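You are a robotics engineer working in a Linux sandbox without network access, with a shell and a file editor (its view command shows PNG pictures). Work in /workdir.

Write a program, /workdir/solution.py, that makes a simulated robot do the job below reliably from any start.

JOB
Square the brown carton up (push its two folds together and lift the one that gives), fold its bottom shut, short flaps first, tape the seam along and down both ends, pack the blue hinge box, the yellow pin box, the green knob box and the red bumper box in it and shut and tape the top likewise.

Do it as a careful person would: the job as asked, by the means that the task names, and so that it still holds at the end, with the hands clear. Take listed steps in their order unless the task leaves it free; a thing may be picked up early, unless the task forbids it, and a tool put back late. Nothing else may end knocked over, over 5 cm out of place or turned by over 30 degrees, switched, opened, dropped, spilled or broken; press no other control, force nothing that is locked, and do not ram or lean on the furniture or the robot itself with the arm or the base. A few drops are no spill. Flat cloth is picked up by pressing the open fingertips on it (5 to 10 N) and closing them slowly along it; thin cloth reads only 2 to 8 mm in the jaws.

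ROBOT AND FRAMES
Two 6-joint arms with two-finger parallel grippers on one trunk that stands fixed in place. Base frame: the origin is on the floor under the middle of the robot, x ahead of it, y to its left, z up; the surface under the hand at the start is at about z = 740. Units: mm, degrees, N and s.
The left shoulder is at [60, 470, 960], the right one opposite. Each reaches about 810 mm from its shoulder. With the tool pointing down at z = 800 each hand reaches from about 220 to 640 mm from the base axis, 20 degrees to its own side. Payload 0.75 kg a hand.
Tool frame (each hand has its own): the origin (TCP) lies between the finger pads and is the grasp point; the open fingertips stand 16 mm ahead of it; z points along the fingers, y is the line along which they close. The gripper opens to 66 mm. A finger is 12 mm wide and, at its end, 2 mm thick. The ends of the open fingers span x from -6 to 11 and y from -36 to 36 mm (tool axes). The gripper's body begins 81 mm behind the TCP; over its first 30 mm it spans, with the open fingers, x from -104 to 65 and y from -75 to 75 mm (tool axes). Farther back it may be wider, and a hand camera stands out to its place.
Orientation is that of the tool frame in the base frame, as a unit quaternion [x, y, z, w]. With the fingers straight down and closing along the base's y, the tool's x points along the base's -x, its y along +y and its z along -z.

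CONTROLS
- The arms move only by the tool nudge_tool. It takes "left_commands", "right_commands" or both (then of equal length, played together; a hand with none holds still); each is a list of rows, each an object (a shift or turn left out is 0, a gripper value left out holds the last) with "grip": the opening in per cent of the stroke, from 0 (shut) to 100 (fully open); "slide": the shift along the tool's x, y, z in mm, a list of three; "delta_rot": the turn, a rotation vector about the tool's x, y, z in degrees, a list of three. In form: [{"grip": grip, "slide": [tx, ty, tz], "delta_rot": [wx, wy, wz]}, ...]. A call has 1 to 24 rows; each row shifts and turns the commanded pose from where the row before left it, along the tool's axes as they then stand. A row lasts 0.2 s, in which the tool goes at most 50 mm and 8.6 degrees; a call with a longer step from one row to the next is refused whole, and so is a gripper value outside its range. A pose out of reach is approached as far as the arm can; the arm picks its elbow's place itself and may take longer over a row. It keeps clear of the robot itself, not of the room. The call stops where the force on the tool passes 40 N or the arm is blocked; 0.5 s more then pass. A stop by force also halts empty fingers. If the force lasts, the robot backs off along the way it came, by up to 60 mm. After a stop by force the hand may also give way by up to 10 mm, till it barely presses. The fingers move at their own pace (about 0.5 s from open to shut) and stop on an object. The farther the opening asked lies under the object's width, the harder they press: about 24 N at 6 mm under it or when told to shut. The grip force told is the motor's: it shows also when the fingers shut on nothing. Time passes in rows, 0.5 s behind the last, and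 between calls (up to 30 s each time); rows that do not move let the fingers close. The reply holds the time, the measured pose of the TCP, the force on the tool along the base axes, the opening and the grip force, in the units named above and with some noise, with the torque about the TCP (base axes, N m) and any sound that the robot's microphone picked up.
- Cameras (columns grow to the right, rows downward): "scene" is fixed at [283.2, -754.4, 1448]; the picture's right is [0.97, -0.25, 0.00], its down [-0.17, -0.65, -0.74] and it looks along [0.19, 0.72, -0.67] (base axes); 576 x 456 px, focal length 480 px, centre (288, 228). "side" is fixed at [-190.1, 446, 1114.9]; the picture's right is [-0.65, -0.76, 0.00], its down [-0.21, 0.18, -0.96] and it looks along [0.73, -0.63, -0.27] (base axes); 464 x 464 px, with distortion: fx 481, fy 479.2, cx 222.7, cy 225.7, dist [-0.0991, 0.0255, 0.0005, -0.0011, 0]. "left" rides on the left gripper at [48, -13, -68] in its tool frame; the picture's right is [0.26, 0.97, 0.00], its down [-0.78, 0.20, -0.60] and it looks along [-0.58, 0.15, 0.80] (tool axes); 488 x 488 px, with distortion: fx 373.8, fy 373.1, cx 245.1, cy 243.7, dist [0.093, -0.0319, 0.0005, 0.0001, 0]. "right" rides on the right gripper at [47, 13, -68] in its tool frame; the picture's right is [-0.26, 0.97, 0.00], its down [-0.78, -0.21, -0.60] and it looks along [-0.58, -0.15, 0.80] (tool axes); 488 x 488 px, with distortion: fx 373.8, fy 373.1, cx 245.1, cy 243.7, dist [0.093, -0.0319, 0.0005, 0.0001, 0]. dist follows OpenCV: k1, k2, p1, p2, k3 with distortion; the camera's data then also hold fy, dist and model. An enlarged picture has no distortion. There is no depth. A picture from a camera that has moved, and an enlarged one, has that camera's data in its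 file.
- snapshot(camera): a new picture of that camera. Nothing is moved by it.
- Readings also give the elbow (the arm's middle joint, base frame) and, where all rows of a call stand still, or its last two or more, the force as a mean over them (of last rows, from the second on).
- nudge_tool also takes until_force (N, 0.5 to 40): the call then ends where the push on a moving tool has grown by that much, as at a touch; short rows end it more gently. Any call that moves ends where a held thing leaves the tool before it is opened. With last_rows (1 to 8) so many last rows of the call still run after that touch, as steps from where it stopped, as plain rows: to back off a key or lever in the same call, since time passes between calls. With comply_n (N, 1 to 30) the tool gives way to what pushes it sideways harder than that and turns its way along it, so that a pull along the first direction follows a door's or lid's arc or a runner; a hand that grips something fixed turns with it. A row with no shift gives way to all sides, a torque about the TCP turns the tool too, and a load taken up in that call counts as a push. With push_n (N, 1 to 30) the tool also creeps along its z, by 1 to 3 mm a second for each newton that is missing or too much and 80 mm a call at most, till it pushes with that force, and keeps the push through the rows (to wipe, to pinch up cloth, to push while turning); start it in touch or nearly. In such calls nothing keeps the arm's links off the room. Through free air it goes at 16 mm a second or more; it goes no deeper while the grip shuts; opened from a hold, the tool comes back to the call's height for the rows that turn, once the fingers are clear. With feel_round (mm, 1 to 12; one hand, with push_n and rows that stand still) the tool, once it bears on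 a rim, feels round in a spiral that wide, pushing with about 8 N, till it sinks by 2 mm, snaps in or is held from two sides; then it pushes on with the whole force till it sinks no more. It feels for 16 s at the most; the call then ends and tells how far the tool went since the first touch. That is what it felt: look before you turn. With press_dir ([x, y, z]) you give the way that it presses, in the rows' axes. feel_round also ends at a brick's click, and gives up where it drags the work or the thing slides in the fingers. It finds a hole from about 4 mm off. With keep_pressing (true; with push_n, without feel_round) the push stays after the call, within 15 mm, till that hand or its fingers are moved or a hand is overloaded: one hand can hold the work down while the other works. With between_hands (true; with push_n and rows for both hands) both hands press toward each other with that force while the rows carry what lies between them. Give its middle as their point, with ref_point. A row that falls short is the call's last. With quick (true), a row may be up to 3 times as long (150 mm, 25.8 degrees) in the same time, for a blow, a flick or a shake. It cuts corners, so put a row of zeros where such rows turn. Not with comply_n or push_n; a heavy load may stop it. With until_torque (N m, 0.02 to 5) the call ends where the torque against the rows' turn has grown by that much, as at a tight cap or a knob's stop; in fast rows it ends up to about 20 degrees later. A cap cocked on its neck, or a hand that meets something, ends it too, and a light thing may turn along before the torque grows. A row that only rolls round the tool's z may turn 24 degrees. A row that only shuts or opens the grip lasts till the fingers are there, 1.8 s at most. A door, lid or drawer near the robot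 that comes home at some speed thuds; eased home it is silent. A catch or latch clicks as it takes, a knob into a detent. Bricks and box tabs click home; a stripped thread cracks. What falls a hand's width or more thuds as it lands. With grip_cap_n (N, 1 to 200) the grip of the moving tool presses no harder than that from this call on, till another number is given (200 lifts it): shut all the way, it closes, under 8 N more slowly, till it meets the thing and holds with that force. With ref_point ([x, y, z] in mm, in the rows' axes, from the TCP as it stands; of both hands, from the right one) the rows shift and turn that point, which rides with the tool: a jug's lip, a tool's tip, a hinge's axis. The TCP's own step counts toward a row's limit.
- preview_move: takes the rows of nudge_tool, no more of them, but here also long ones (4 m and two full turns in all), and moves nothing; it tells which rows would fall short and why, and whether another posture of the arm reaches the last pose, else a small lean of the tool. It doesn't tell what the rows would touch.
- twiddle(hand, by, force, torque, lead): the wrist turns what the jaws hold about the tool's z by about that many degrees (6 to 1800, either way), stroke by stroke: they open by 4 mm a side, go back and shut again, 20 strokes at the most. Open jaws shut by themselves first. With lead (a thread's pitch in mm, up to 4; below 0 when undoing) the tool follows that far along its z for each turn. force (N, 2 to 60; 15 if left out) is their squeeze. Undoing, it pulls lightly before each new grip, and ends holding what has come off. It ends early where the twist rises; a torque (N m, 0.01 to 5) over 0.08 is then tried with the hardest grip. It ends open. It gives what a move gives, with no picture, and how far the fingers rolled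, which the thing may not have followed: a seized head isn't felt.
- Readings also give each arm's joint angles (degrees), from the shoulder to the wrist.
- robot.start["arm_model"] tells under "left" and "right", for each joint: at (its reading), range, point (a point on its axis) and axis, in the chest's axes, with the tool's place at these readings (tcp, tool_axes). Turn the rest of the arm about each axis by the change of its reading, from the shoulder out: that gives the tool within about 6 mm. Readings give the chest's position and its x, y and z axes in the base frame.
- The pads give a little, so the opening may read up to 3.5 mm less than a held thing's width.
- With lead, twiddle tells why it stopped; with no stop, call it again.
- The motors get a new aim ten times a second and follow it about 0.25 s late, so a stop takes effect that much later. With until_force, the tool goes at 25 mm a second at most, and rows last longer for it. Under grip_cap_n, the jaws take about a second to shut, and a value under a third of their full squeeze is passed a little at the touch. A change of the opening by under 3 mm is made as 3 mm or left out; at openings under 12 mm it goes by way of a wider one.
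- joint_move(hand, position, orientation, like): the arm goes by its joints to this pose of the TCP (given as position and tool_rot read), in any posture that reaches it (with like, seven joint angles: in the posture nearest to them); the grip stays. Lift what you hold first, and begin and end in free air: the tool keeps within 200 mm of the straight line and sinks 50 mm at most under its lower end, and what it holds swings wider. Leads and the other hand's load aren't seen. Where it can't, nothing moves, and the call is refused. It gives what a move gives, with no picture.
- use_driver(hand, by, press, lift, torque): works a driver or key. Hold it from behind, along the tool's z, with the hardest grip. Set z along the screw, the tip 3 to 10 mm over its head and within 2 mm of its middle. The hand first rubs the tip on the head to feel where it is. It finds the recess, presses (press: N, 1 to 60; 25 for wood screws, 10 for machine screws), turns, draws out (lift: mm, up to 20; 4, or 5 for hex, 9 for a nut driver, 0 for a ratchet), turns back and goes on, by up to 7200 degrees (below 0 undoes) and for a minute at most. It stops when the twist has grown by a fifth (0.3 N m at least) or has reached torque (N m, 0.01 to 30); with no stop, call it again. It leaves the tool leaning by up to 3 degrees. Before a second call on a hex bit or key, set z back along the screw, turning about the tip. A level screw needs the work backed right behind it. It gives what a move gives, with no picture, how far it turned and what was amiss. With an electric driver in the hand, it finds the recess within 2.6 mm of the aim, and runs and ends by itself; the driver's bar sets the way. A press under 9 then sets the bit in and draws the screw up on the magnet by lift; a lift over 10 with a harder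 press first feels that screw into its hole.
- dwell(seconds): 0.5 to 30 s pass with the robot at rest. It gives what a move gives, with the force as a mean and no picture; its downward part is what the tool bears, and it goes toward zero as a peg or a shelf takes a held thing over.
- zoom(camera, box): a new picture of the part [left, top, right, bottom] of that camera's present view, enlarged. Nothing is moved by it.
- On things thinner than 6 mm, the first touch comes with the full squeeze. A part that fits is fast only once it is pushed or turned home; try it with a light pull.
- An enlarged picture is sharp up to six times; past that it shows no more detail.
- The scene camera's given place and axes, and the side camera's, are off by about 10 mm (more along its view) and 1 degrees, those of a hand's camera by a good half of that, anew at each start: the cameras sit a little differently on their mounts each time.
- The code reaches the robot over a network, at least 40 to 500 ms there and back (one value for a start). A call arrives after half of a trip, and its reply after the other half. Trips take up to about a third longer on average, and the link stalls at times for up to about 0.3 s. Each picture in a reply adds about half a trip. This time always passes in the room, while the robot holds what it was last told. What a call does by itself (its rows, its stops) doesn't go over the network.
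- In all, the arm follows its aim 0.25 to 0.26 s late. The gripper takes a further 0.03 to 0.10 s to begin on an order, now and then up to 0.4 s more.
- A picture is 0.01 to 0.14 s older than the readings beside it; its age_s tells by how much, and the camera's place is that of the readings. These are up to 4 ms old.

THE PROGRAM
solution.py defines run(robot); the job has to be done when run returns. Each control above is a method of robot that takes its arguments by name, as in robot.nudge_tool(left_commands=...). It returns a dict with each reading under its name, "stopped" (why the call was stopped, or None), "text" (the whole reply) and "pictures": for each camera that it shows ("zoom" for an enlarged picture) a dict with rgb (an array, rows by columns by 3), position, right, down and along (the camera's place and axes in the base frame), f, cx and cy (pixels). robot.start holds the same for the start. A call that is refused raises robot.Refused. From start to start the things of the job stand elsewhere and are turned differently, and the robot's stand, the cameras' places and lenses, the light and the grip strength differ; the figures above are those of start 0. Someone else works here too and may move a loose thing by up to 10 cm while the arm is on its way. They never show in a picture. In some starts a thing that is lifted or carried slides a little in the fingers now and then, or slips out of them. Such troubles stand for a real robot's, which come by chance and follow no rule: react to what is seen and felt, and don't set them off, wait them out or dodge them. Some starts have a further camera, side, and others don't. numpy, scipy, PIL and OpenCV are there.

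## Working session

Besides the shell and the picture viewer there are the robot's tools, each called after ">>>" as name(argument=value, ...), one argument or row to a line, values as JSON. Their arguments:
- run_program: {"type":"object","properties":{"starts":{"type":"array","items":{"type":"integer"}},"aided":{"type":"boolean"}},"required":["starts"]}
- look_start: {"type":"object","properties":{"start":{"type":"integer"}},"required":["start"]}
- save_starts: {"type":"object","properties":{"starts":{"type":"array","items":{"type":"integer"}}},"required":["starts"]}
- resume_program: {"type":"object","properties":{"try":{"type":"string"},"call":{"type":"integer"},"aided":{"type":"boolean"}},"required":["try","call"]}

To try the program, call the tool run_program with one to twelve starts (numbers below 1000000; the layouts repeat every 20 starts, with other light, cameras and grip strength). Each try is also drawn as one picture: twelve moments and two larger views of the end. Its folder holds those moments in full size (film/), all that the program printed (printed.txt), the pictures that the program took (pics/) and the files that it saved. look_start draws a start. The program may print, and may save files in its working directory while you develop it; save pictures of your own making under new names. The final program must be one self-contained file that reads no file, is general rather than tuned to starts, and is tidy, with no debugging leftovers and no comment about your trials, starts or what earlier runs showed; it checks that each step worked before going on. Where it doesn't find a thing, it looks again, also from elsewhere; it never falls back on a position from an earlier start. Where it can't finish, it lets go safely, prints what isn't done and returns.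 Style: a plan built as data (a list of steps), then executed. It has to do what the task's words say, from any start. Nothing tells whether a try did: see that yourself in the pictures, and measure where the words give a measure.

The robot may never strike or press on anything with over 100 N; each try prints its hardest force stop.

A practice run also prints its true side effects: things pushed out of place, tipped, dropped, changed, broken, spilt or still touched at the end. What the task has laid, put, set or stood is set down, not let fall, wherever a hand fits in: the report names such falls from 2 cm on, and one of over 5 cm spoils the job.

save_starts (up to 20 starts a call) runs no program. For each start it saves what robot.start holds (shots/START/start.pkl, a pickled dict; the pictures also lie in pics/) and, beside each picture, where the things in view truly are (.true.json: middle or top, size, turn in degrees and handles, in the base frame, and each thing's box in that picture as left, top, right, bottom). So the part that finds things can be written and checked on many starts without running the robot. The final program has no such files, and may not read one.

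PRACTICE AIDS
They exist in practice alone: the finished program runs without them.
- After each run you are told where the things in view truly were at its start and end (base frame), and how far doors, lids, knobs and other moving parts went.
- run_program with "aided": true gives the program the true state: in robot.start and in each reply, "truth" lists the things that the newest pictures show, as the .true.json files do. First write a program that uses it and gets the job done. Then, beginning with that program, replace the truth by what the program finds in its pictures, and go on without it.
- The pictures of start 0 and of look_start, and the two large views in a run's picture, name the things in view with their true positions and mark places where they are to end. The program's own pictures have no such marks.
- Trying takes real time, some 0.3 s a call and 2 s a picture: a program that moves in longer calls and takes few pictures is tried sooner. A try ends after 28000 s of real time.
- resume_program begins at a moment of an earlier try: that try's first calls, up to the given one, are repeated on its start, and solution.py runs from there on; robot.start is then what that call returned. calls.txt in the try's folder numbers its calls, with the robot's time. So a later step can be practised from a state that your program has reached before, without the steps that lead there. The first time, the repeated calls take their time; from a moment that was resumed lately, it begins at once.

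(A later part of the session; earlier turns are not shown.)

>>> run_program(
  starts=[857,878,899,920,941,962,983,1004,1025,1046],
)

```text
start 857: the program ran to its end; ended at 1417 s after 731 calls; force stops 0; side effects: none; picture: runs/114_start857/film.png
truly, at the start (base frame, mm): brown carton middle [440.0, -150.0, 742.0], turned -90.0 degrees; blue hinge box middle [395.0, 180.0, 769.0], turned -90.0 degrees; brown carton inside top [395.0, -150.0, 828.0], turned -90.0 degrees; yellow pin box middle [395.0, 65.0, 764.0], turned -90.0 degrees; green knob box middle [485.0, 180.0, 769.0], turned -90.0 degrees; red bumper box middle [485.0, 65.0, 761.0], turned -90.0 degrees; brown carton left bottom flap middle [350.0, -115.0, 749.0], turned to 0.0 degrees (shut 90.0, open 0.0); brown carton front bottom flap middle [346.0, -150.0, 742.0], turned to 0.0 degrees (shut 90.0, open 0.0); brown carton left wall middle [440.0, -115.0, 749.0], turned to 2.0 degrees (shut 90.0, open 0.0); brown carton back bottom flap middle [346.0, -320.0, 752.0], turned to 0.0 degrees (shut 90.0, open 0.0); brown carton back wall middle [440.0, -320.0, 752.0], turned to 178.0 degrees (shut 90.0, open 0.0); brown carton left top flap middle [530.0, -115.0, 749.0], turned to 0.0 degrees (shut 90.0, open 0.0); brown carton right bottom flap middle [350.0, -355.0, 745.0], turned to -0.0 degrees (shut 90.0, open 0.0); brown carton front top flap middle [534.0, -150.0, 742.0], turned to 0.0 degrees (shut 90.0, open 0.0); spares board middle [440.0, 125.0, 744.0], turned -90.0 degrees; brown carton right wall middle [440.0, -355.0, 745.0], turned to 2.0 degrees (shut 90.0, open 0.0)
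truly, at the end (base frame, mm): brown carton middle [458.0, -150.0, 792.0], turned -50.0 degrees; blue hinge box middle [407.0, -166.0, 766.0], turned -48.0 degrees; brown carton inside top [392.0, -206.0, 748.0], turned -50.0 degrees; yellow pin box middle [406.0, -281.0, 762.0], turned -49.0 degrees; green knob box middle [354.0, -208.0, 766.0], turned -51.0 degrees; red bumper box middle [461.0, -237.0, 760.0], turned -50.0 degrees; red tape gun middle [473.0, -548.0, 769.0], turned 11.0 degrees; brown carton right wall middle [471.0, -301.0, 792.0], turned to 88.2 degrees (shut 90.0, open 0.0); spares board middle [440.0, 125.0, 744.0], turned -90.0 degrees; brown carton right top flap middle [443.0, -269.0, 839.0], turned to 90.0 degrees (shut 90.0, open 0.0)
truly, parts that move: brown carton left bottom flap turns from 90 (shut) to 0 (open) degrees: 0 at the start, 0 to 126 on the way, 89.7 at the end; brown carton front bottom flap turns from 90 (shut) to 0 (open) degrees: 0 at the start, -0.3 to 90.3 on the way, 90 at the end; brown carton left wall turns from 90 (shut) to 0 (open) degrees: 2 at the start, 2 to 135 on the way, 88.2 at the end; brown carton back bottom flap turns from 90 (shut) to 0 (open) degrees: 0 at the start, -0.2 to 90.4 on the way, 90 at the end; brown carton back wall turns from 90 (shut) to 0 (open) degrees: 178 at the start, 45 to 178 on the way, 91.8 at the end; brown carton left top flap turns from 90 (shut) to 0 (open) degrees: 0 at the start, -1 to 125.2 on the way, 90 at the end; brown carton right bottom flap turns from 90 (shut) to 0 (open) degrees: -0 at the start, -0 to 132.9 on the way, 89.7 at the end; brown carton front top flap turns from 90 (shut) to 0 (open) degrees: 0 at the start, -2.8 to 90.4 on the way, 90.3 at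 the end
Done: the carton is packed and taped at both ends.

start 878: the program ran to its end; ended at 1375 s after 750 calls; force stops 0; side effects: none; picture: runs/114_start878/film.png
truly, at the start (base frame, mm): brown carton middle [440.0, -150.0, 742.0], turned -90.0 degrees; blue hinge box middle [395.0, 180.0, 769.0], turned -90.0 degrees; brown carton inside top [395.0, -150.0, 828.0], turned -90.0 degrees; yellow pin box middle [395.0, 65.0, 764.0], turned -90.0 degrees; green knob box middle [485.0, 180.0, 769.0], turned -90.0 degrees; red bumper box middle [485.0, 65.0, 761.0], turned -90.0 degrees; spares board middle [440.0, 125.0, 744.0], turned -90.0 degrees; brown carton left bottom flap middle [350.0, -115.0, 749.0], turned to 0.0 degrees (shut 90.0, open 0.0); brown carton front bottom flap middle [346.0, -150.0, 742.0], turned to 0.0 degrees (shut 90.0, open 0.0); brown carton left wall middle [440.0, -115.0, 749.0], turned to 2.0 degrees (shut 90.0, open 0.0); brown carton back bottom flap middle [346.0, -320.0, 752.0], turned to 0.0 degrees (shut 90.0, open 0.0); brown carton left top flap middle [530.0, -115.0, 749.0], turned to 0.0 degrees (shut 90.0, open 0.0); brown carton right bottom flap middle [350.0, -355.0, 745.0], turned to -0.0 degrees (shut 90.0, open 0.0); brown carton front top flap middle [534.0, -150.0, 742.0], turned to 0.0 degrees (shut 90.0, open 0.0); brown carton back wall middle [440.0, -320.0, 752.0], turned to 178.0 degrees (shut 90.0, open 0.0); brown carton right wall middle [440.0, -355.0, 745.0], turned to 2.0 degrees (shut 90.0, open 0.0)
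truly, at the end (base frame, mm): brown carton middle [454.0, -153.0, 792.0], turned -50.0 degrees; blue hinge box middle [393.0, -164.0, 767.0], turned -51.0 degrees; brown carton inside top [387.0, -208.0, 748.0], turned -50.0 degrees; yellow pin box middle [396.0, -280.0, 762.0], turned -51.0 degrees; green knob box middle [344.0, -208.0, 766.0], turned -51.0 degrees; red bumper box middle [449.0, -235.0, 760.0], turned -50.0 degrees; red tape gun middle [472.0, -555.0, 769.0], turned 10.0 degrees; spares board middle [440.0, 125.0, 744.0], turned -90.0 degrees
truly, parts that move: brown carton left bottom flap turns from 90 (shut) to 0 (open) degrees: 0 at the start, 0 to 126.1 on the way, 89.7 at the end; brown carton front bottom flap turns from 90 (shut) to 0 (open) degrees: 0 at the start, -0.3 to 90.3 on the way, 90 at the end; brown carton left wall turns from 90 (shut) to 0 (open) degrees: 2 at the start, 2 to 135 on the way, 91.2 at the end; brown carton back bottom flap turns from 90 (shut) to 0 (open) degrees: 0 at the start, 0 to 90.3 on the way, 90 at the end; brown carton left top flap turns from 90 (shut) to 0 (open) degrees: 0 at the start, 0 to 123.7 on the way, 90 at the end; brown carton right bottom flap turns from 90 (shut) to 0 (open) degrees: -0 at the start, -0 to 133.1 on the way, 89.7 at the end; brown carton front top flap turns from 90 (shut) to 0 (open) degrees: 0 at the start, -2.9 to 90.5 on the way, 90.3 at the end; brown carton back wall turns from 90 (shut) to 0 (open) degrees: 178 at the start, 45 to 178 on the way, 88.8 at the end
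Could not pack the green knob box: the right hand cannot reach [310.  61. 870.].
Done: the carton is packed and taped at both ends.

start 899: the program ran to its end; ended at 1400 s after 712 calls; force stops 0; side effects: none; picture: runs/114_start899/film.png
truly, at the start (base frame, mm): brown carton middle [440.0, -150.0, 742.0], turned -90.0 degrees; blue hinge box middle [395.0, 180.0, 769.0], turned -90.0 degrees; brown carton inside top [395.0, -150.0, 828.0], turned -90.0 degrees; yellow pin box middle [395.0, 65.0, 764.0], turned -90.0 degrees; green knob box middle [485.0, 180.0, 769.0], turned -90.0 degrees; red bumper box middle [485.0, 65.0, 761.0], turned -90.0 degrees; spares board middle [440.0, 125.0, 744.0], turned -90.0 degrees; brown carton front bottom flap middle [346.0, -150.0, 742.0], turned to 0.0 degrees (shut 90.0, open 0.0); brown carton back bottom flap middle [346.0, -320.0, 752.0], turned to 0.0 degrees (shut 90.0, open 0.0); brown carton left bottom flap middle [350.0, -115.0, 749.0], turned to 0.0 degrees (shut 90.0, open 0.0); brown carton back wall middle [440.0, -320.0, 752.0], turned to 178.0 degrees (shut 90.0, open 0.0); brown carton left wall middle [440.0, -115.0, 749.0], turned to 2.0 degrees (shut 90.0, open 0.0); brown carton right bottom flap middle [350.0, -355.0, 745.0], turned to -0.0 degrees (shut 90.0, open 0.0); brown carton right wall middle [440.0, -355.0, 745.0], turned to 2.0 degrees (shut 90.0, open 0.0); brown carton front top flap middle [534.0, -150.0, 742.0], turned to 0.0 degrees (shut 90.0, open 0.0); brown carton left top flap middle [530.0, -115.0, 749.0], turned to 0.0 degrees (shut 90.0, open 0.0)
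truly, at the end (base frame, mm): brown carton middle [452.0, -149.0, 792.0], turned -50.0 degrees; blue hinge box middle [396.0, -163.0, 766.0], turned -50.0 degrees; brown carton inside top [385.0, -204.0, 748.0], turned -50.0 degrees; yellow pin box middle [399.0, -280.0, 762.0], turned -43.0 degrees; green knob box middle [348.0, -210.0, 766.0], turned -51.0 degrees; red bumper box middle [453.0, -238.0, 760.0], turned -51.0 degrees; red tape gun middle [473.0, -553.0, 769.0], turned 10.0 degrees; spares board middle [440.0, 125.0, 744.0], turned -90.0 degrees
truly, parts that move: brown carton front bottom flap turns from 90 (shut) to 0 (open) degrees: 0 at the start, -0.7 to 90.3 on the way, 90 at the end; brown carton back bottom flap turns from 90 (shut) to 0 (open) degrees: 0 at the start, -1.9 to 90.3 on the way, 90 at the end; brown carton left bottom flap turns from 90 (shut) to 0 (open) degrees: 0 at the start, 0 to 124.6 on the way, 89.7 at the end; brown carton back wall turns from 90 (shut) to 0 (open) degrees: 178 at the start, 45 to 178 on the way, 91.9 at the end; brown carton left wall turns from 90 (shut) to 0 (open) degrees: 2 at the start, 2 to 135 on the way, 88.1 at the end; brown carton right bottom flap turns from 90 (shut) to 0 (open) degrees: -0 at the start, -0 to 132.3 on the way, 89.7 at the end; brown carton right wall turns from 90 (shut) to 0 (open) degrees: 2 at the start, 2 to 135 on the way, 88.1 at the end; brown carton front top flap turns from 90 (shut) to 0 (open) degrees: 0 at the start, -2.9 to 90.4 on the way, 90.3 at the end
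Done: the carton is packed and taped at both ends.

start 920: the program ran to its end; ended at 1323 s after 733 calls; force stops 0; side effects: none; picture: runs/114_start920/film.png
truly, at the start (base frame, mm): brown carton middle [431.0, -144.0, 742.0], turned -105.0 degrees; blue hinge box middle [395.0, 180.0, 769.0], turned -90.0 degrees; brown carton inside top [388.0, -132.0, 828.0], turned -105.0 degrees; yellow pin box middle [395.0, 65.0, 764.0], turned -90.0 degrees; green knob box middle [485.0, 180.0, 769.0], turned -90.0 degrees; red bumper box middle [485.0, 65.0, 761.0], turned -90.0 degrees; spares board middle [440.0, 125.0, 744.0], turned -90.0 degrees; brown carton left bottom flap middle [354.0, -86.0, 749.0], turned to 0.0 degrees (shut 90.0, open 0.0); brown carton front bottom flap middle [341.0, -119.0, 742.0], turned to 0.0 degrees (shut 90.0, open 0.0); brown carton back bottom flap middle [296.0, -283.0, 752.0], turned to 0.0 degrees (shut 90.0, open 0.0); brown carton left wall middle [440.0, -110.0, 749.0], turned to 2.0 degrees (shut 90.0, open 0.0); brown carton right bottom flap middle [290.0, -318.0, 745.0], turned to -0.0 degrees (shut 90.0, open 0.0); brown carton back wall middle [386.0, -307.0, 752.0], turned to 178.0 degrees (shut 90.0, open 0.0); brown carton right wall middle [377.0, -342.0, 745.0], turned to 2.0 degrees (shut 90.0, open 0.0); brown carton left top flap middle [527.0, -133.0, 749.0], turned to 0.0 degrees (shut 90.0, open 0.0); brown carton front top flap middle [522.0, -168.0, 742.0], turned to 0.0 degrees (shut 90.0, open 0.0)
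truly, at the end (base frame, mm): brown carton middle [464.0, -145.0, 792.0], turned -50.0 degrees; blue hinge box middle [405.0, -165.0, 766.0], turned -48.0 degrees; brown carton inside top [398.0, -202.0, 748.0], turned -50.0 degrees; yellow pin box middle [406.0, -278.0, 762.0], turned -43.0 degrees; green knob box middle [360.0, -212.0, 766.0], turned -50.0 degrees; red bumper box middle [462.0, -230.0, 760.0], turned -49.0 degrees; red tape gun middle [474.0, -569.0, 769.0], turned 18.0 degrees; brown carton right top flap middle [450.0, -265.0, 839.0], turned to 90.0 degrees (shut 90.0, open 0.0); brown carton right wall middle [479.0, -297.0, 792.0], turned to 88.1 degrees (shut 90.0, open 0.0); brown carton back top flap middle [368.0, -234.0, 843.0], turned to 90.2 degrees (shut 90.0, open 0.0); brown carton front top flap middle [431.0, -173.0, 843.0], turned to 90.3 degrees (shut 90.0, open 0.0); brown carton back wall middle [336.0, -262.0, 792.0], turned to 91.9 degrees (shut 90.0, open 0.0); carton leaflet middle [765.0, -236.0, 873.0], turned -88.0 degrees; brown carton back bottom flap middle [368.0, -234.0, 742.0], turned to 90.0 degrees (shut 90.0, open 0.0); brown carton left top flap middle [350.0, -143.0, 839.0], turned to 90.0 degrees (shut 90.0, open 0.0); brown carton front bottom flap middle [431.0, -173.0, 742.0], turned to 90.0 degrees (shut 90.0, open 0.0)
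truly, parts that move: brown carton left bottom flap turns from 90 (shut) to 0 (open) degrees: 0 at the start, 0 to 131.6 on the way, 89.7 at the end; brown carton front bottom flap turns from 90 (shut) to 0 (open) degrees: 0 at the start, -1.5 to 90.3 on the way, 90 at the end; brown carton back bottom flap turns from 90 (shut) to 0 (open) degrees: 0 at the start, -1 to 90.4 on the way, 90 at the end; brown carton left wall turns from 90 (shut) to 0 (open) degrees: 2 at the start, 2 to 135 on the way, 88.1 at the end; brown carton right bottom flap turns from 90 (shut) to 0 (open) degrees: -0 at the start, -0 to 131.4 on the way, 89.7 at the end; brown carton back wall turns from 90 (shut) to 0 (open) degrees: 178 at the start, 45 to 178 on the way, 91.9 at the end; brown carton right wall turns from 90 (shut) to 0 (open) degrees: 2 at the start, 2 to 135 on the way, 88.1 at the end; brown carton left top flap turns from 90 (shut) to 0 (open) degrees: 0 at the start, 0 to 125.2 on the way, 90 at the end
Could not stand it bottom up: the carton has slipped from the hands.
Done: the carton is packed and taped at both ends.

start 941: the program ran to its end; ended at 1532 s after 676 calls; force stops 1, the hardest at 40 N; side effects: spare hinges box on the floor; picture: runs/114_start941/film.png
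truly, at the start (base frame, mm): brown carton middle [467.0, -139.0, 742.0], turned -100.0 degrees; blue hinge box middle [405.0, 196.0, 769.0], turned -94.0 degrees; brown carton inside top [423.0, -131.0, 828.0], turned -100.0 degrees; yellow pin box middle [397.0, 81.0, 764.0], turned -94.0 degrees; green knob box middle [495.0, 189.0, 769.0], turned -94.0 degrees; red bumper box middle [487.0, 75.0, 761.0], turned -94.0 degrees; brown carton left bottom flap middle [384.0, -89.0, 749.0], turned to 0.0 degrees (shut 90.0, open 0.0); brown carton front bottom flap middle [375.0, -123.0, 742.0], turned to 0.0 degrees (shut 90.0, open 0.0); brown carton back bottom flap middle [346.0, -290.0, 752.0], turned to 0.0 degrees (shut 90.0, open 0.0); brown carton left wall middle [473.0, -104.0, 749.0], turned to 2.0 degrees (shut 90.0, open 0.0); brown carton back wall middle [439.0, -306.0, 752.0], turned to 178.0 degrees (shut 90.0, open 0.0); brown carton left top flap middle [562.0, -119.0, 749.0], turned to 0.0 degrees (shut 90.0, open 0.0); brown carton front top flap middle [560.0, -154.0, 742.0], turned to 0.0 degrees (shut 90.0, open 0.0); brown carton back top flap middle [531.0, -322.0, 752.0], turned to 0.0 degrees (shut 90.0, open 0.0); spares board middle [446.0, 138.0, 744.0], turned -94.0 degrees
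truly, at the end (base frame, mm): brown carton middle [461.0, -144.0, 792.0], turned -50.0 degrees; blue hinge box middle [404.0, -633.0, 20.0], turned -81.0 degrees; brown carton inside top [394.0, -200.0, 748.0], turned -50.0 degrees; yellow pin box middle [281.0, 68.0, 755.0], turned -91.0 degrees; green knob box middle [494.0, 189.0, 769.0], turned -94.0 degrees; red bumper box middle [486.0, 75.0, 761.0], turned -94.0 degrees; brown carton back top flap middle [331.0, -260.0, 886.0], turned to 0.2 degrees (shut 90.0, open 0.0); brown carton right top flap middle [474.0, -295.0, 882.0], turned to -0.1 degrees (shut 90.0, open 0.0); brown carton back wall middle [331.0, -260.0, 792.0], turned to 91.9 degrees (shut 90.0, open 0.0); brown carton right wall middle [474.0, -296.0, 792.0], turned to 88.1 degrees (shut 90.0, open 0.0); brown carton left top flap middle [318.0, -108.0, 882.0], turned to -0.8 degrees (shut 90.0, open 0.0); brown carton front top flap middle [461.0, -144.0, 886.0], turned to -0.1 degrees (shut 90.0, open 0.0); brown carton back bottom flap middle [364.0, -232.0, 742.0], turned to 90.2 degrees (shut 90.0, open 0.0); brown carton right bottom flap middle [446.0, -263.0, 746.0], turned to 89.9 degrees (shut 90.0, open 0.0); red tape gun middle [486.0, -538.0, 769.0], turned 5.0 degrees; brown carton left wall middle [318.0, -109.0, 792.0], turned to 88.1 degrees (shut 90.0, open 0.0)
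truly, parts that move: brown carton left bottom flap turns from 90 (shut) to 0 (open) degrees: 0 at the start, 0 to 129 on the way, 89.9 at the end; brown carton front bottom flap turns from 90 (shut) to 0 (open) degrees: 0 at the start, -0.5 to 90.3 on the way, 90.1 at the end; brown carton back bottom flap turns from 90 (shut) to 0 (open) degrees: 0 at the start, -0.8 to 90.3 on the way, 90.2 at the end; brown carton left wall turns from 90 (shut) to 0 (open) degrees: 2 at the start, 2 to 135 on the way, 88.1 at the end; brown carton back wall turns from 90 (shut) to 0 (open) degrees: 178 at the start, 45 to 178 on the way, 91.9 at the end; brown carton left top flap turns from 90 (shut) to 0 (open) degrees: 0 at the start, -0.9 to 0 on the way, -0.8 at the end; brown carton front top flap turns from 90 (shut) to 0 (open) degrees: 0 at the start, -2.8 to 10.8 on the way, -0.1 at the end; brown carton back top flap turns from 90 (shut) to 0 (open) degrees: 0 at the start, -6.9 to 2.3 on the way, 0.2 at the end
Could not square the carton up: stopped in row 21 (left hand): the force on the tool passed its limit at 40 N (the readings are from after the stop); the commanded pose is now the measured one.
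Could not pack the blue hinge box: the blue hinge box is nowhere to be seen.
Could not pack the blue hinge box: the blue hinge box is nowhere to be seen.
Could not pack the blue hinge box: the blue hinge box is nowhere to be seen.
Could not pack the blue hinge box: the blue hinge box is nowhere to be seen.
Could not pack the blue hinge box: the blue hinge box is nowhere to be seen.
Could not pack the blue hinge box: the blue hinge box is nowhere to be seen.
Not done: pack the blue hinge box; pack the yellow pin box; pack the green knob box; pack the red bumper box; look at the packed carton; fold the top's short flaps; bring the carton into place; hold the top's short flaps flat; fold the top's far flap; fold the top's near flap; hold the top shut; take the tape gun; tape the top's first end; tape the top's seam; tape the top's last end; put the tape gun back; check the top's tape; see that the tape gun lies where it did

start 962: the program ran to its end; ended at 1463 s after 730 calls; force stops 0; side effects: none; picture: runs/114_start962/film.png
truly, at the start (base frame, mm): brown carton middle [435.0, -176.0, 742.0], turned -86.0 degrees; blue hinge box middle [395.0, 180.0, 769.0], turned -90.0 degrees; brown carton inside top [391.0, -180.0, 828.0], turned -86.0 degrees; yellow pin box middle [395.0, 65.0, 764.0], turned -90.0 degrees; green knob box middle [485.0, 180.0, 769.0], turned -90.0 degrees; red bumper box middle [485.0, 65.0, 761.0], turned -90.0 degrees; brown carton back wall middle [448.0, -346.0, 752.0], turned to 178.0 degrees (shut 90.0, open 0.0); brown carton back bottom flap middle [355.0, -353.0, 752.0], turned to 0.0 degrees (shut 90.0, open 0.0); brown carton right wall middle [451.0, -381.0, 745.0], turned to 2.0 degrees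 (shut 90.0, open 0.0); brown carton back top flap middle [542.0, -338.0, 752.0], turned to 0.0 degrees (shut 90.0, open 0.0); brown carton right bottom flap middle [361.0, -387.0, 745.0], turned to -0.0 degrees (shut 90.0, open 0.0); brown carton left wall middle [433.0, -141.0, 749.0], turned to 2.0 degrees (shut 90.0, open 0.0); brown carton front bottom flap middle [342.0, -183.0, 742.0], turned to 0.0 degrees (shut 90.0, open 0.0); brown carton right top flap middle [541.0, -374.0, 745.0], turned to -0.0 degrees (shut 90.0, open 0.0); brown carton left bottom flap middle [343.0, -148.0, 749.0], turned to 0.0 degrees (shut 90.0, open 0.0); brown carton front top flap middle [529.0, -169.0, 742.0], turned to 0.0 degrees (shut 90.0, open 0.0)
truly, at the end (base frame, mm): brown carton middle [462.0, -163.0, 792.0], turned -53.0 degrees; blue hinge box middle [407.0, -177.0, 766.0], turned -50.0 degrees; brown carton inside top [393.0, -216.0, 748.0], turned -53.0 degrees; yellow pin box middle [405.0, -286.0, 762.0], turned -50.0 degrees; green knob box middle [355.0, -221.0, 766.0], turned -52.0 degrees; red bumper box middle [461.0, -249.0, 760.0], turned -52.0 degrees; red tape gun middle [476.0, -580.0, 769.0], turned 2.0 degrees; brown carton right top flap middle [441.0, -280.0, 839.0], turned to 90.0 degrees (shut 90.0, open 0.0); brown carton right wall middle [468.0, -314.0, 792.0], turned to 88.7 degrees (shut 90.0, open 0.0); brown carton back top flap middle [360.0, -245.0, 843.0], turned to 90.2 degrees (shut 90.0, open 0.0); brown carton front top flap middle [427.0, -189.0, 843.0], turned to 90.3 degrees (shut 90.0, open 0.0); brown carton right bottom flap middle [441.0, -280.0, 745.0], turned to 89.7 degrees (shut 90.0, open 0.0); brown carton back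 wall middle [326.0, -271.0, 792.0], turned to 91.3 degrees (shut 90.0, open 0.0); brown carton back bottom flap middle [360.0, -245.0, 742.0], turned to 90.0 degrees (shut 90.0, open 0.0); brown carton left top flap middle [347.0, -154.0, 839.0], turned to 90.0 degrees (shut 90.0, open 0.0); brown carton front bottom flap middle [427.0, -189.0, 742.0], turned to 90.0 degrees (shut 90.0, open 0.0)
truly, parts that move: brown carton back wall turns from 90 (shut) to 0 (open) degrees: 178 at the start, 45 to 178 on the way, 91.3 at the end; brown carton back bottom flap turns from 90 (shut) to 0 (open) degrees: 0 at the start, 0 to 90.4 on the way, 90 at the end; brown carton right wall turns from 90 (shut) to 0 (open) degrees: 2 at the start, 2 to 135 on the way, 88.7 at the end; brown carton back top flap turns from 90 (shut) to 0 (open) degrees: 0 at the start, -6.2 to 90.3 on the way, 90.2 at the end; brown carton right bottom flap turns from 90 (shut) to 0 (open) degrees: -0 at the start, -0 to 133 on the way, 89.7 at the end; brown carton left wall turns from 90 (shut) to 0 (open) degrees: 2 at the start, 2 to 135 on the way, 88.7 at the end; brown carton front bottom flap turns from 90 (shut) to 0 (open) degrees: 0 at the start, -0.7 to 90.3 on the way, 90 at the end; brown carton right top flap turns from 90 (shut) to 0 (open) degrees: -0 at the start, -0 to 127.3 on the way, 90 at the end
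Done: the carton is packed and taped at both ends.

start 983: the program ran to its end; ended at 1355 s after 718 calls; force stops 0; side effects: none; picture: runs/114_start983/film.png
truly, at the start (base frame, mm): brown carton middle [427.0, -151.0, 742.0], turned -87.0 degrees; blue hinge box middle [378.0, 180.0, 769.0], turned -83.0 degrees; brown carton inside top [382.0, -153.0, 828.0], turned -87.0 degrees; yellow pin box middle [392.0, 66.0, 764.0], turned -83.0 degrees; green knob box middle [467.0, 191.0, 769.0], turned -83.0 degrees; red bumper box middle [481.0, 76.0, 761.0], turned -83.0 degrees; brown carton left bottom flap middle [336.0, -120.0, 749.0], turned to 0.0 degrees (shut 90.0, open 0.0); brown carton front bottom flap middle [333.0, -155.0, 742.0], turned to 0.0 degrees (shut 90.0, open 0.0); brown carton left wall middle [425.0, -116.0, 749.0], turned to 2.0 degrees (shut 90.0, open 0.0); spares board middle [429.0, 131.0, 744.0], turned -83.0 degrees; brown carton back bottom flap middle [341.0, -325.0, 752.0], turned to 0.0 degrees (shut 90.0, open 0.0); brown carton left top flap middle [515.0, -112.0, 749.0], turned to 0.0 degrees (shut 90.0, open 0.0); brown carton back wall middle [435.0, -320.0, 752.0], turned to 178.0 degrees (shut 90.0, open 0.0); brown carton front top flap middle [521.0, -146.0, 742.0], turned to 0.0 degrees (shut 90.0, open 0.0); brown carton right bottom flap middle [347.0, -360.0, 745.0], turned to -0.0 degrees (shut 90.0, open 0.0); brown carton right wall middle [436.0, -356.0, 745.0], turned to 2.0 degrees (shut 90.0, open 0.0)
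truly, at the end (base frame, mm): brown carton middle [455.0, -147.0, 792.0], turned -49.0 degrees; blue hinge box middle [395.0, -164.0, 766.0], turned -48.0 degrees; brown carton inside top [389.0, -203.0, 748.0], turned -49.0 degrees; yellow pin box middle [404.0, -274.0, 762.0], turned -48.0 degrees; green knob box middle [351.0, -213.0, 766.0], turned -50.0 degrees; red bumper box middle [450.0, -227.0, 760.0], turned -47.0 degrees; red tape gun middle [491.0, -570.0, 769.0], turned 9.0 degrees; brown carton right top flap middle [440.0, -265.0, 839.0], turned to 90.0 degrees (shut 90.0, open 0.0); brown carton right wall middle [469.0, -297.0, 792.0], turned to 88.9 degrees (shut 90.0, open 0.0); brown carton back top flap middle [357.0, -234.0, 843.0], turned to 90.2 degrees (shut 90.0, open 0.0); carton leaflet middle [698.0, -216.0, 873.0], turned -92.0 degrees; brown carton right bottom flap middle [440.0, -265.0, 745.0], turned to 89.7 degrees (shut 90.0, open 0.0); brown carton front top flap middle [422.0, -175.0, 843.0], turned to 90.3 degrees (shut 90.0, open 0.0); brown carton back wall middle [325.0, -262.0, 792.0], turned to 91.1 degrees (shut 90.0, open 0.0); brown carton back bottom flap middle [357.0, -234.0, 742.0], turned to 90.0 degrees (shut 90.0, open 0.0); spares board middle [429.0, 131.0, 744.0], turned -83.0 degrees
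truly, parts that move: brown carton left bottom flap turns from 90 (shut) to 0 (open) degrees: 0 at the start, 0 to 129.5 on the way, 89.7 at the end; brown carton front bottom flap turns from 90 (shut) to 0 (open) degrees: 0 at the start, -0.5 to 90.3 on the way, 90 at the end; brown carton left wall turns from 90 (shut) to 0 (open) degrees: 2 at the start, 2 to 135 on the way, 88.9 at the end; brown carton back bottom flap turns from 90 (shut) to 0 (open) degrees: 0 at the start, -0.7 to 90.4 on the way, 90 at the end; brown carton left top flap turns from 90 (shut) to 0 (open) degrees: 0 at the start, 0 to 125.2 on the way, 90 at the end; brown carton back wall turns from 90 (shut) to 0 (open) degrees: 178 at the start, 45 to 178 on the way, 91.1 at the end; brown carton front top flap turns from 90 (shut) to 0 (open) degrees: 0 at the start, -3.8 to 90.5 on the way, 90.3 at the end; brown carton right bottom flap turns from 90 (shut) to 0 (open) degrees: -0 at the start, -0 to 132.2 on the way, 89.7 at the end
Done: the carton is packed and taped at both ends.

start 1004: the program ran to its end; ended at 1645 s after 748 calls; force stops 0; side effects: none; picture: runs/114_start1004/film.png
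truly, at the start (base frame, mm): brown carton middle [453.0, -137.0, 742.0], turned -90.0 degrees; blue hinge box middle [404.0, 186.0, 769.0], turned -92.0 degrees; brown carton inside top [409.0, -137.0, 828.0], turned -90.0 degrees; yellow pin box middle [400.0, 71.0, 764.0], turned -92.0 degrees; green knob box middle [494.0, 183.0, 769.0], turned -92.0 degrees; red bumper box middle [490.0, 68.0, 761.0], turned -92.0 degrees; brown carton left bottom flap middle [364.0, -102.0, 749.0], turned to 0.0 degrees (shut 90.0, open 0.0); brown carton front bottom flap middle [360.0, -137.0, 742.0], turned to 0.0 degrees (shut 90.0, open 0.0); brown carton left wall middle [454.0, -102.0, 749.0], turned to 2.0 degrees (shut 90.0, open 0.0); brown carton back bottom flap middle [358.0, -307.0, 752.0], turned to 0.0 degrees (shut 90.0, open 0.0); spares board middle [447.0, 130.0, 744.0], turned -92.0 degrees; brown carton back wall middle [452.0, -307.0, 752.0], turned to 178.0 degrees (shut 90.0, open 0.0); brown carton right bottom flap middle [362.0, -342.0, 745.0], turned to -0.0 degrees (shut 90.0, open 0.0); brown carton left top flap middle [544.0, -103.0, 749.0], turned to 0.0 degrees (shut 90.0, open 0.0); brown carton front top flap middle [547.0, -138.0, 742.0], turned to 0.0 degrees (shut 90.0, open 0.0); brown carton right wall middle [452.0, -343.0, 745.0], turned to 2.0 degrees (shut 90.0, open 0.0)
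truly, at the end (base frame, mm): brown carton middle [456.0, -152.0, 792.0], turned -51.0 degrees; blue hinge box middle [401.0, -167.0, 766.0], turned -49.0 degrees; brown carton inside top [389.0, -207.0, 748.0], turned -51.0 degrees; yellow pin box middle [402.0, -282.0, 762.0], turned -48.0 degrees; green knob box middle [349.0, -212.0, 766.0], turned -51.0 degrees; red bumper box middle [456.0, -239.0, 760.0], turned -51.0 degrees; red tape gun middle [473.0, -551.0, 769.0], turned -1.0 degrees; brown carton right wall middle [467.0, -303.0, 792.0], turned to 88.1 degrees (shut 90.0, open 0.0); spares board middle [447.0, 130.0, 744.0], turned -92.0 degrees
truly, parts that move: brown carton left bottom flap turns from 90 (shut) to 0 (open) degrees: 0 at the start, 0 to 124.7 on the way, 89.7 at the end; brown carton front bottom flap turns from 90 (shut) to 0 (open) degrees: 0 at the start, -0.5 to 90.3 on the way, 90 at the end; brown carton left wall turns from 90 (shut) to 0 (open) degrees: 2 at the start, 2 to 135 on the way, 88.1 at the end; brown carton back bottom flap turns from 90 (shut) to 0 (open) degrees: 0 at the start, -1.1 to 90.4 on the way, 90 at the end; brown carton back wall turns from 90 (shut) to 0 (open) degrees: 178 at the start, 45 to 178 on the way, 91.9 at the end; brown carton right bottom flap turns from 90 (shut) to 0 (open) degrees: -0 at the start, -0 to 132.5 on the way, 89.7 at the end; brown carton left top flap turns from 90 (shut) to 0 (open) degrees: 0 at the start, 0 to 125.3 on the way, 90 at the end; brown carton front top flap turns from 90 (shut) to 0 (open) degrees: 0 at the start, -4.7 to 90.4 on the way, 90.3 at the end
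Could not pack the green knob box: stopped in row 3 (left hand): the held thing left the tool; the commanded pose is now the measured one.
Done: the carton is packed and taped at both ends.

start 1025: the program ran to its end; ended at 1375 s after 720 calls; force stops 0; side effects: none; picture: runs/114_start1025/film.png
truly, at the start (base frame, mm): brown carton middle [431.0, -179.0, 742.0], turned -107.0 degrees; blue hinge box middle [412.0, 192.0, 769.0], turned -97.0 degrees; brown carton inside top [388.0, -166.0, 828.0], turned -107.0 degrees; yellow pin box middle [397.0, 78.0, 764.0], turned -97.0 degrees; green knob box middle [502.0, 181.0, 769.0], turned -97.0 degrees; red bumper box middle [487.0, 66.0, 761.0], turned -97.0 degrees; brown carton left bottom flap middle [356.0, -119.0, 749.0], turned to 0.0 degrees (shut 90.0, open 0.0); brown carton front bottom flap middle [341.0, -151.0, 742.0], turned to 0.0 degrees (shut 90.0, open 0.0); brown carton left wall middle [441.0, -146.0, 749.0], turned to 2.0 degrees (shut 90.0, open 0.0); spares board middle [450.0, 132.0, 744.0], turned -97.0 degrees; brown carton back bottom flap middle [291.0, -314.0, 752.0], turned to 0.0 degrees (shut 90.0, open 0.0); brown carton left top flap middle [527.0, -173.0, 749.0], turned to 0.0 degrees (shut 90.0, open 0.0); brown carton back wall middle [381.0, -342.0, 752.0], turned to 178.0 degrees (shut 90.0, open 0.0); brown carton front top flap middle [521.0, -207.0, 742.0], turned to 0.0 degrees (shut 90.0, open 0.0); brown carton right bottom flap middle [284.0, -348.0, 745.0], turned to -0.0 degrees (shut 90.0, open 0.0); brown carton right wall middle [370.0, -375.0, 745.0], turned to 2.0 degrees (shut 90.0, open 0.0)
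truly, at the end (base frame, mm): brown carton middle [458.0, -145.0, 792.0], turned -51.0 degrees; blue hinge box middle [403.0, -159.0, 766.0], turned -50.0 degrees; brown carton inside top [390.0, -200.0, 748.0], turned -51.0 degrees; yellow pin box middle [408.0, -271.0, 762.0], turned -49.0 degrees; green knob box middle [352.0, -204.0, 766.0], turned -52.0 degrees; red bumper box middle [460.0, -227.0, 760.0], turned -50.0 degrees; red tape gun middle [475.0, -566.0, 769.0], turned 0.0 degrees; brown carton right top flap middle [441.0, -264.0, 839.0], turned to 90.0 degrees (shut 90.0, open 0.0); brown carton right wall middle [470.0, -296.0, 792.0], turned to 87.8 degrees (shut 90.0, open 0.0); brown carton back top flap middle [361.0, -232.0, 843.0], turned to 90.2 degrees (shut 90.0, open 0.0); brown carton front top flap middle [424.0, -172.0, 843.0], turned to 90.3 degrees (shut 90.0, open 0.0); brown carton back wall middle [327.0, -259.0, 792.0], turned to 92.2 degrees (shut 90.0, open 0.0); carton leaflet middle [728.0, -196.0, 873.0], turned -86.0 degrees; brown carton back bottom flap middle [361.0, -232.0, 742.0], turned to 90.0 degrees (shut 90.0, open 0.0); brown carton left top flap middle [344.0, -140.0, 839.0], turned to 90.0 degrees (shut 90.0, open 0.0); brown carton front bottom flap middle [424.0, -172.0, 742.0], turned to 90.0 degrees (shut 90.0, open 0.0)
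truly, parts that move: brown carton left bottom flap turns from 90 (shut) to 0 (open) degrees: 0 at the start, 0 to 125.7 on the way, 89.7 at the end; brown carton front bottom flap turns from 90 (shut) to 0 (open) degrees: 0 at the start, -0.9 to 90.3 on the way, 90 at the end; brown carton left wall turns from 90 (shut) to 0 (open) degrees: 2 at the start, 2 to 135 on the way, 87.8 at the end; brown carton back bottom flap turns from 90 (shut) to 0 (open) degrees: 0 at the start, -1 to 90.4 on the way, 90 at the end; brown carton left top flap turns from 90 (shut) to 0 (open) degrees: 0 at the start, -1.4 to 125.3 on the way, 90 at the end; brown carton back wall turns from 90 (shut) to 0 (open) degrees: 178 at the start, 45 to 178 on the way, 92.2 at the end; brown carton front top flap turns from 90 (shut) to 0 (open) degrees: 0 at the start, -4.8 to 90.4 on the way, 90.3 at the end; brown carton right bottom flap turns from 90 (shut) to 0 (open) degrees: -0 at the start, -0 to 132.4 on the way, 89.7 at the end
Done: the carton is packed and taped at both ends.

start 1046: the program ran to its end; ended at 1451 s after 786 calls; force stops 0; side effects: none; picture: runs/114_start1046/film.png
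truly, at the start (base frame, mm): brown carton middle [458.0, -142.0, 742.0], turned -89.0 degrees; blue hinge box middle [367.0, 197.0, 769.0], turned -74.0 degrees; brown carton inside top [414.0, -143.0, 828.0], turned -89.0 degrees; yellow pin box middle [398.0, 86.0, 764.0], turned -74.0 degrees; green knob box middle [454.0, 221.0, 769.0], turned -74.0 degrees; red bumper box middle [485.0, 111.0, 761.0], turned -74.0 degrees; brown carton front bottom flap middle [364.0, -144.0, 742.0], turned to 0.0 degrees (shut 90.0, open 0.0); brown carton left bottom flap middle [367.0, -109.0, 749.0], turned to 0.0 degrees (shut 90.0, open 0.0); brown carton left wall middle [457.0, -107.0, 749.0], turned to 2.0 degrees (shut 90.0, open 0.0); brown carton back bottom flap middle [368.0, -314.0, 752.0], turned to 0.0 degrees (shut 90.0, open 0.0); brown carton back wall middle [462.0, -312.0, 752.0], turned to 178.0 degrees (shut 90.0, open 0.0); brown carton right bottom flap middle [373.0, -349.0, 745.0], turned to -0.0 degrees (shut 90.0, open 0.0); brown carton right wall middle [463.0, -347.0, 745.0], turned to 2.0 degrees (shut 90.0, open 0.0); brown carton front top flap middle [552.0, -140.0, 742.0], turned to 0.0 degrees (shut 90.0, open 0.0); brown carton left top flap middle [547.0, -105.0, 749.0], turned to 0.0 degrees (shut 90.0, open 0.0); brown carton back top flap middle [556.0, -310.0, 752.0], turned to 0.0 degrees (shut 90.0, open 0.0)
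truly, at the end (base frame, mm): brown carton middle [459.0, -142.0, 792.0], turned -49.0 degrees; blue hinge box middle [402.0, -158.0, 766.0], turned -49.0 degrees; brown carton inside top [394.0, -199.0, 748.0], turned -49.0 degrees; yellow pin box middle [402.0, -277.0, 762.0], turned -38.0 degrees; green knob box middle [353.0, -205.0, 766.0], turned -50.0 degrees; red bumper box middle [454.0, -230.0, 760.0], turned -50.0 degrees; red tape gun middle [469.0, -538.0, 769.0], turned 4.0 degrees; spares board middle [425.0, 156.0, 744.0], turned -74.0 degrees; brown carton right wall middle [475.0, -293.0, 792.0], turned to 88.1 degrees (shut 90.0, open 0.0); brown carton right top flap middle [446.0, -261.0, 839.0], turned to 90.0 degrees (shut 90.0, open 0.0)
truly, parts that move: brown carton front bottom flap turns from 90 (shut) to 0 (open) degrees: 0 at the start, -0.2 to 90.3 on the way, 90 at the end; brown carton left bottom flap turns from 90 (shut) to 0 (open) degrees: 0 at the start, 0 to 127.5 on the way, 89.7 at the end; brown carton left wall turns from 90 (shut) to 0 (open) degrees: 2 at the start, 2 to 135 on the way, 88.1 at the end; brown carton back bottom flap turns from 90 (shut) to 0 (open) degrees: 0 at the start, -0.5 to 90.4 on the way, 90 at the end; brown carton back wall turns from 90 (shut) to 0 (open) degrees: 178 at the start, 45 to 178 on the way, 91.9 at the end; brown carton right bottom flap turns from 90 (shut) to 0 (open) degrees: -0 at the start, -0 to 132.6 on the way, 89.7 at the end; brown carton right wall turns from 90 (shut) to 0 (open) degrees: 2 at the start, 2 to 135 on the way, 88.1 at the end; brown carton front top flap turns from 90 (shut) to 0 (open) degrees: 0 at the start, -4 to 90.4 on the way, 90.3 at the end
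Could not see that the tape gun lies where it did: the tape gun did not lie where it was.
Could not pack the yellow pin box: stopped in row 1 (left hand): the held thing left the tool; the commanded pose is now the measured one.
Done: the carton is packed and taped at both ends.
```

```bash
cd /workdir; sed -n 45,135p runs/114_start941/calls.txt | awk '{printf "%s %s %s | ", $1,$2,$4}'; echo; ls runs/114_start941/pics | grep png | sort -n | sed -n 15,70p | tr '\n' ' '
```

```text
45 102.5 snapshot | 46 111.1 nudge_tool | 47 113.8 nudge_tool | 48 115.6 dwell | 49 116.3 snapshot | 50 122.9 nudge_tool | 51 124.4 dwell | 52 125.0 snapshot | 53 132.4 nudge_tool | 54 134.0 dwell | 55 134.5 snapshot | 56 138.6 nudge_tool | 57 142.8 nudge_tool | 58 144.4 nudge_tool | 59 147.6 nudge_tool | 60 149.0 nudge_tool | 61 150.9 nudge_tool | 62 154.8 nudge_tool | 63 157.0 nudge_tool | 64 161.5 nudge_tool | 65 163.1 nudge_tool | 66 166.5 nudge_tool | 67 168.0 dwell | 68 168.6 snapshot | 69 175.0 nudge_tool | 70 176.6 dwell | 71 177.1 snapshot | 72 180.6 nudge_tool | 73 185.0 nudge_tool | 74 186.7 nudge_tool | 75 190.3 nudge_tool | 76 191.8 nudge_tool | 77 193.6 nudge_tool | 78 196.6 nudge_tool | 79 198.9 nudge_tool | 80 203.4 nudge_tool | 81 205.1 nudge_tool | 82 208.5 nudge_tool | 83 210.2 dwell | 84 210.7 snapshot | 85 214.2 nudge_tool | 86 218.5 nudge_tool | 87 221.8 nudge_tool | 88 223.8 nudge_tool | 89 226.2 nudge_tool | 90 227.5 nudge_tool | 91 229.0 nudge_tool | 92 230.4 nudge_tool | 93 231.6 nudge_tool | 94 232.8 nudge_tool | 95 234.3 nudge_tool | 96 236.4 nudge_tool | 97 241.5 nudge_tool | 98 242.7 nudge_tool | 99 244.2 nudge_tool | 100 246.2 nudge_tool | 101 250.6 nudge_tool | 102 252.0 joint_move | 103 253.3 nudge_tool | 104 255.3 nudge_tool | 105 257.4 nudge_tool | 106 258.9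 joint_move | 107 260.9 nudge_tool | 108 262.4 dwell | 109 262.9 snapshot | 110 266.6 nudge_tool | 111 268.2 dwell | 112 268.8 snapshot | 113 272.4 nudge_tool | 114 276.6 nudge_tool | 115 279.9 nudge_tool | 116 281.9 nudge_tool | 117 283.9 nudge_tool | 118 285.1 nudge_tool | 119 286.8 nudge_tool | 120 288.1 nudge_tool | 121 289.4 nudge_tool | 122 290.7 nudge_tool | 123 292.0 nudge_tool | 124 294.0 nudge_tool | 125 299.4 nudge_tool | 126 305.4 nudge_tool | 127 307.4 nudge_tool | 128 308.6 nudge_tool | 129 311.4 nudge_tool | 130 315.8 nudge_tool | 131 320.9 dwell | 132 326.7 nudge_tool | 133 329.6 nudge_tool | 134 331.7 nudge_tool | 135 333.3 dwell | 
050_right.png 054_right.png 060_left.png 065_right.png 069_right.png 073_right.png 089_right.png 093_right.png 109_right.png 137_right.png 141_right.png 169_right.png 191_right.png 195_right.png 210_right.png 224_right.png 238_left.png 256_right.png 279_right.png 282_right.png 290_right.png 294_right.png 297_right.png 300_right.png 309_right.png 313_right.png 317_right.png 319_right.png 327_right.png 329_right.png 332_right.png 334_right.png 336_right.png 343_right.png 356_right.png 360_left.png 364_right.png 387_right.png 390_right.png 406_right.png 409_right.png 412_right.png 415_right.png 428_right.png 432_left.png 440_left.png 457_right.png 460_right.png 463_right.png 467_left.png 471_right.png 474_right.png 478_left.png 482_right.png 485_right.png 488_left.png 
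```

View /workdir/runs/114_start941/film.png

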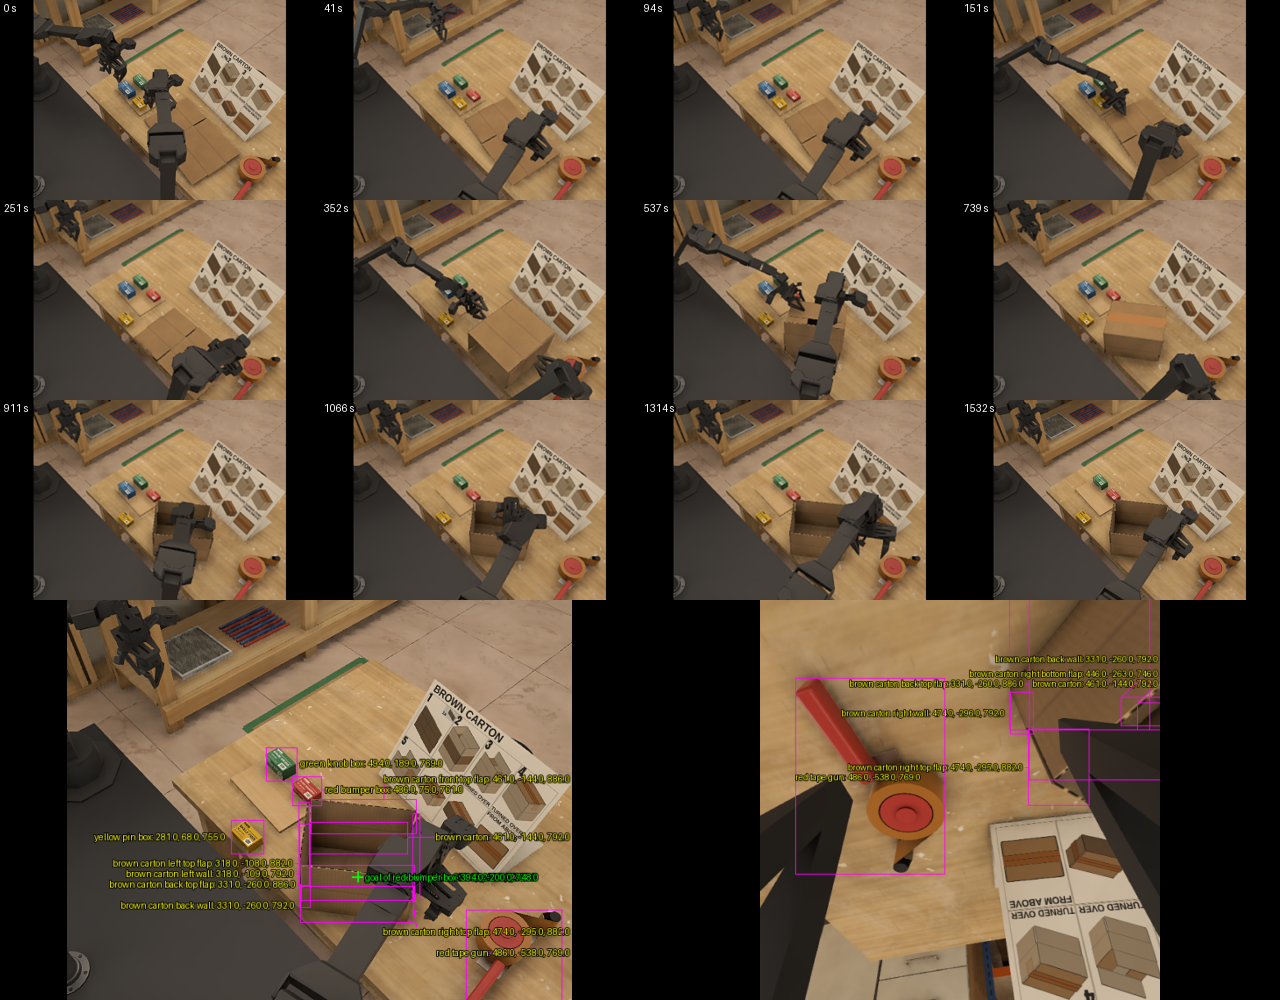

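```bash
cd /workdir && awk '$2>905 && $2<1085 {printf "%s %s %s | ", $1,$2,substr($4,1,5)}' runs/114_start941/calls.txt; echo; python3 - <<'E'
import cv2,glob,os,numpy as np
fs=[f for f in sorted(glob.glob('runs/114_start941/pics/*.png'),key=lambda f:int(os.path.basename(f).split('_')[0])) if 428<=int(os.path.basename(f).split('_')[0])<=490][:12]
ims=[]
for f in fs:
    i=cv2.resize(cv2.imread(f),(300,300),interpolation=cv2.INTER_AREA); cv2.putText(i,os.path.basename(f),(4,16),0,.55,(0,255,0),2); ims.append(i)
while len(ims)%4: ims.append(ims[0]*0)
cv2.imwrite('tmp/a.png',np.vstack([np.hstack(ims[i:i+4]) for i in range(0,len(ims),4)]))
E
```

```text
366 905.2 nudge | 367 909.3 nudge | 368 911.2 nudge | 369 914.1 nudge | 370 916.7 nudge | 371 918.2 nudge | 372 920.0 nudge | 373 921.5 nudge | 374 923.9 nudge | 375 925.4 dwell | 376 926.0 snaps | 377 929.2 nudge | 378 931.6 nudge | 379 933.1 dwell | 380 933.6 snaps | 381 935.5 nudge | 382 939.6 nudge | 383 941.2 nudge | 384 942.5 nudge | 385 943.8 nudge | 386 945.0 nudge | 387 946.6 dwell | 388 947.1 snaps | 389 949.7 nudge | 390 952.0 nudge | 391 953.7 nudge | 392 956.8 nudge | 393 958.7 nudge | 394 959.9 nudge | 395 961.2 nudge | 396 962.4 nudge | 397 963.8 nudge | 398 965.6 nudge | 399 967.4 nudge | 400 969.3 nudge | 401 973.5 nudge | 402 976.1 nudge | 403 977.8 dwell | 404 978.4 snaps | 405 981.8 nudge | 406 983.3 dwell | 407 983.9 snaps | 408 986.2 nudge | 409 987.7 dwell | 410 988.3 snaps | 411 990.2 nudge | 412 993.2 nudge | 413 994.8 dwell | 414 995.2 snaps | 415 998.3 nudge | 416 1000.7 nudge | 417 1002.2 dwell | 418 1002.9 snaps | 419 1006.4 nudge | 420 1008.0 dwell | 421 1008.6 snaps | 422 1012.2 nudge | 423 1013.7 dwell | 424 1014.2 snaps | 425 1017.9 nudge | 426 1020.2 nudge | 427 1021.9 dwell | 428 1022.4 snaps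 | 429 1028.7 nudge | 430 1030.3 dwell | 431 1030.8 snaps | 432 1036.2 nudge | 433 1037.8 dwell | 434 1038.3 snaps | 435 1043.8 nudge | 436 1046.6 nudge | 437 1048.2 dwell | 438 1048.7 snaps | 439 1052.5 nudge | 440 1054.2 dwell | 441 1054.7 snaps | 442 1056.3 nudge | 443 1057.7 nudge | 444 1059.8 nudge | 445 1062.8 nudge | 446 1065.7 nudge | 447 1067.2 dwell | 448 1067.8 snaps | 449 1072.4 nudge | 450 1073.9 dwell | 451 1074.4 snaps | 452 1078.0 nudge | 453 1079.8 dwell | 454 1080.4 snaps | 455 1083.0 nudge | 456 1084.5 dwell | 
```

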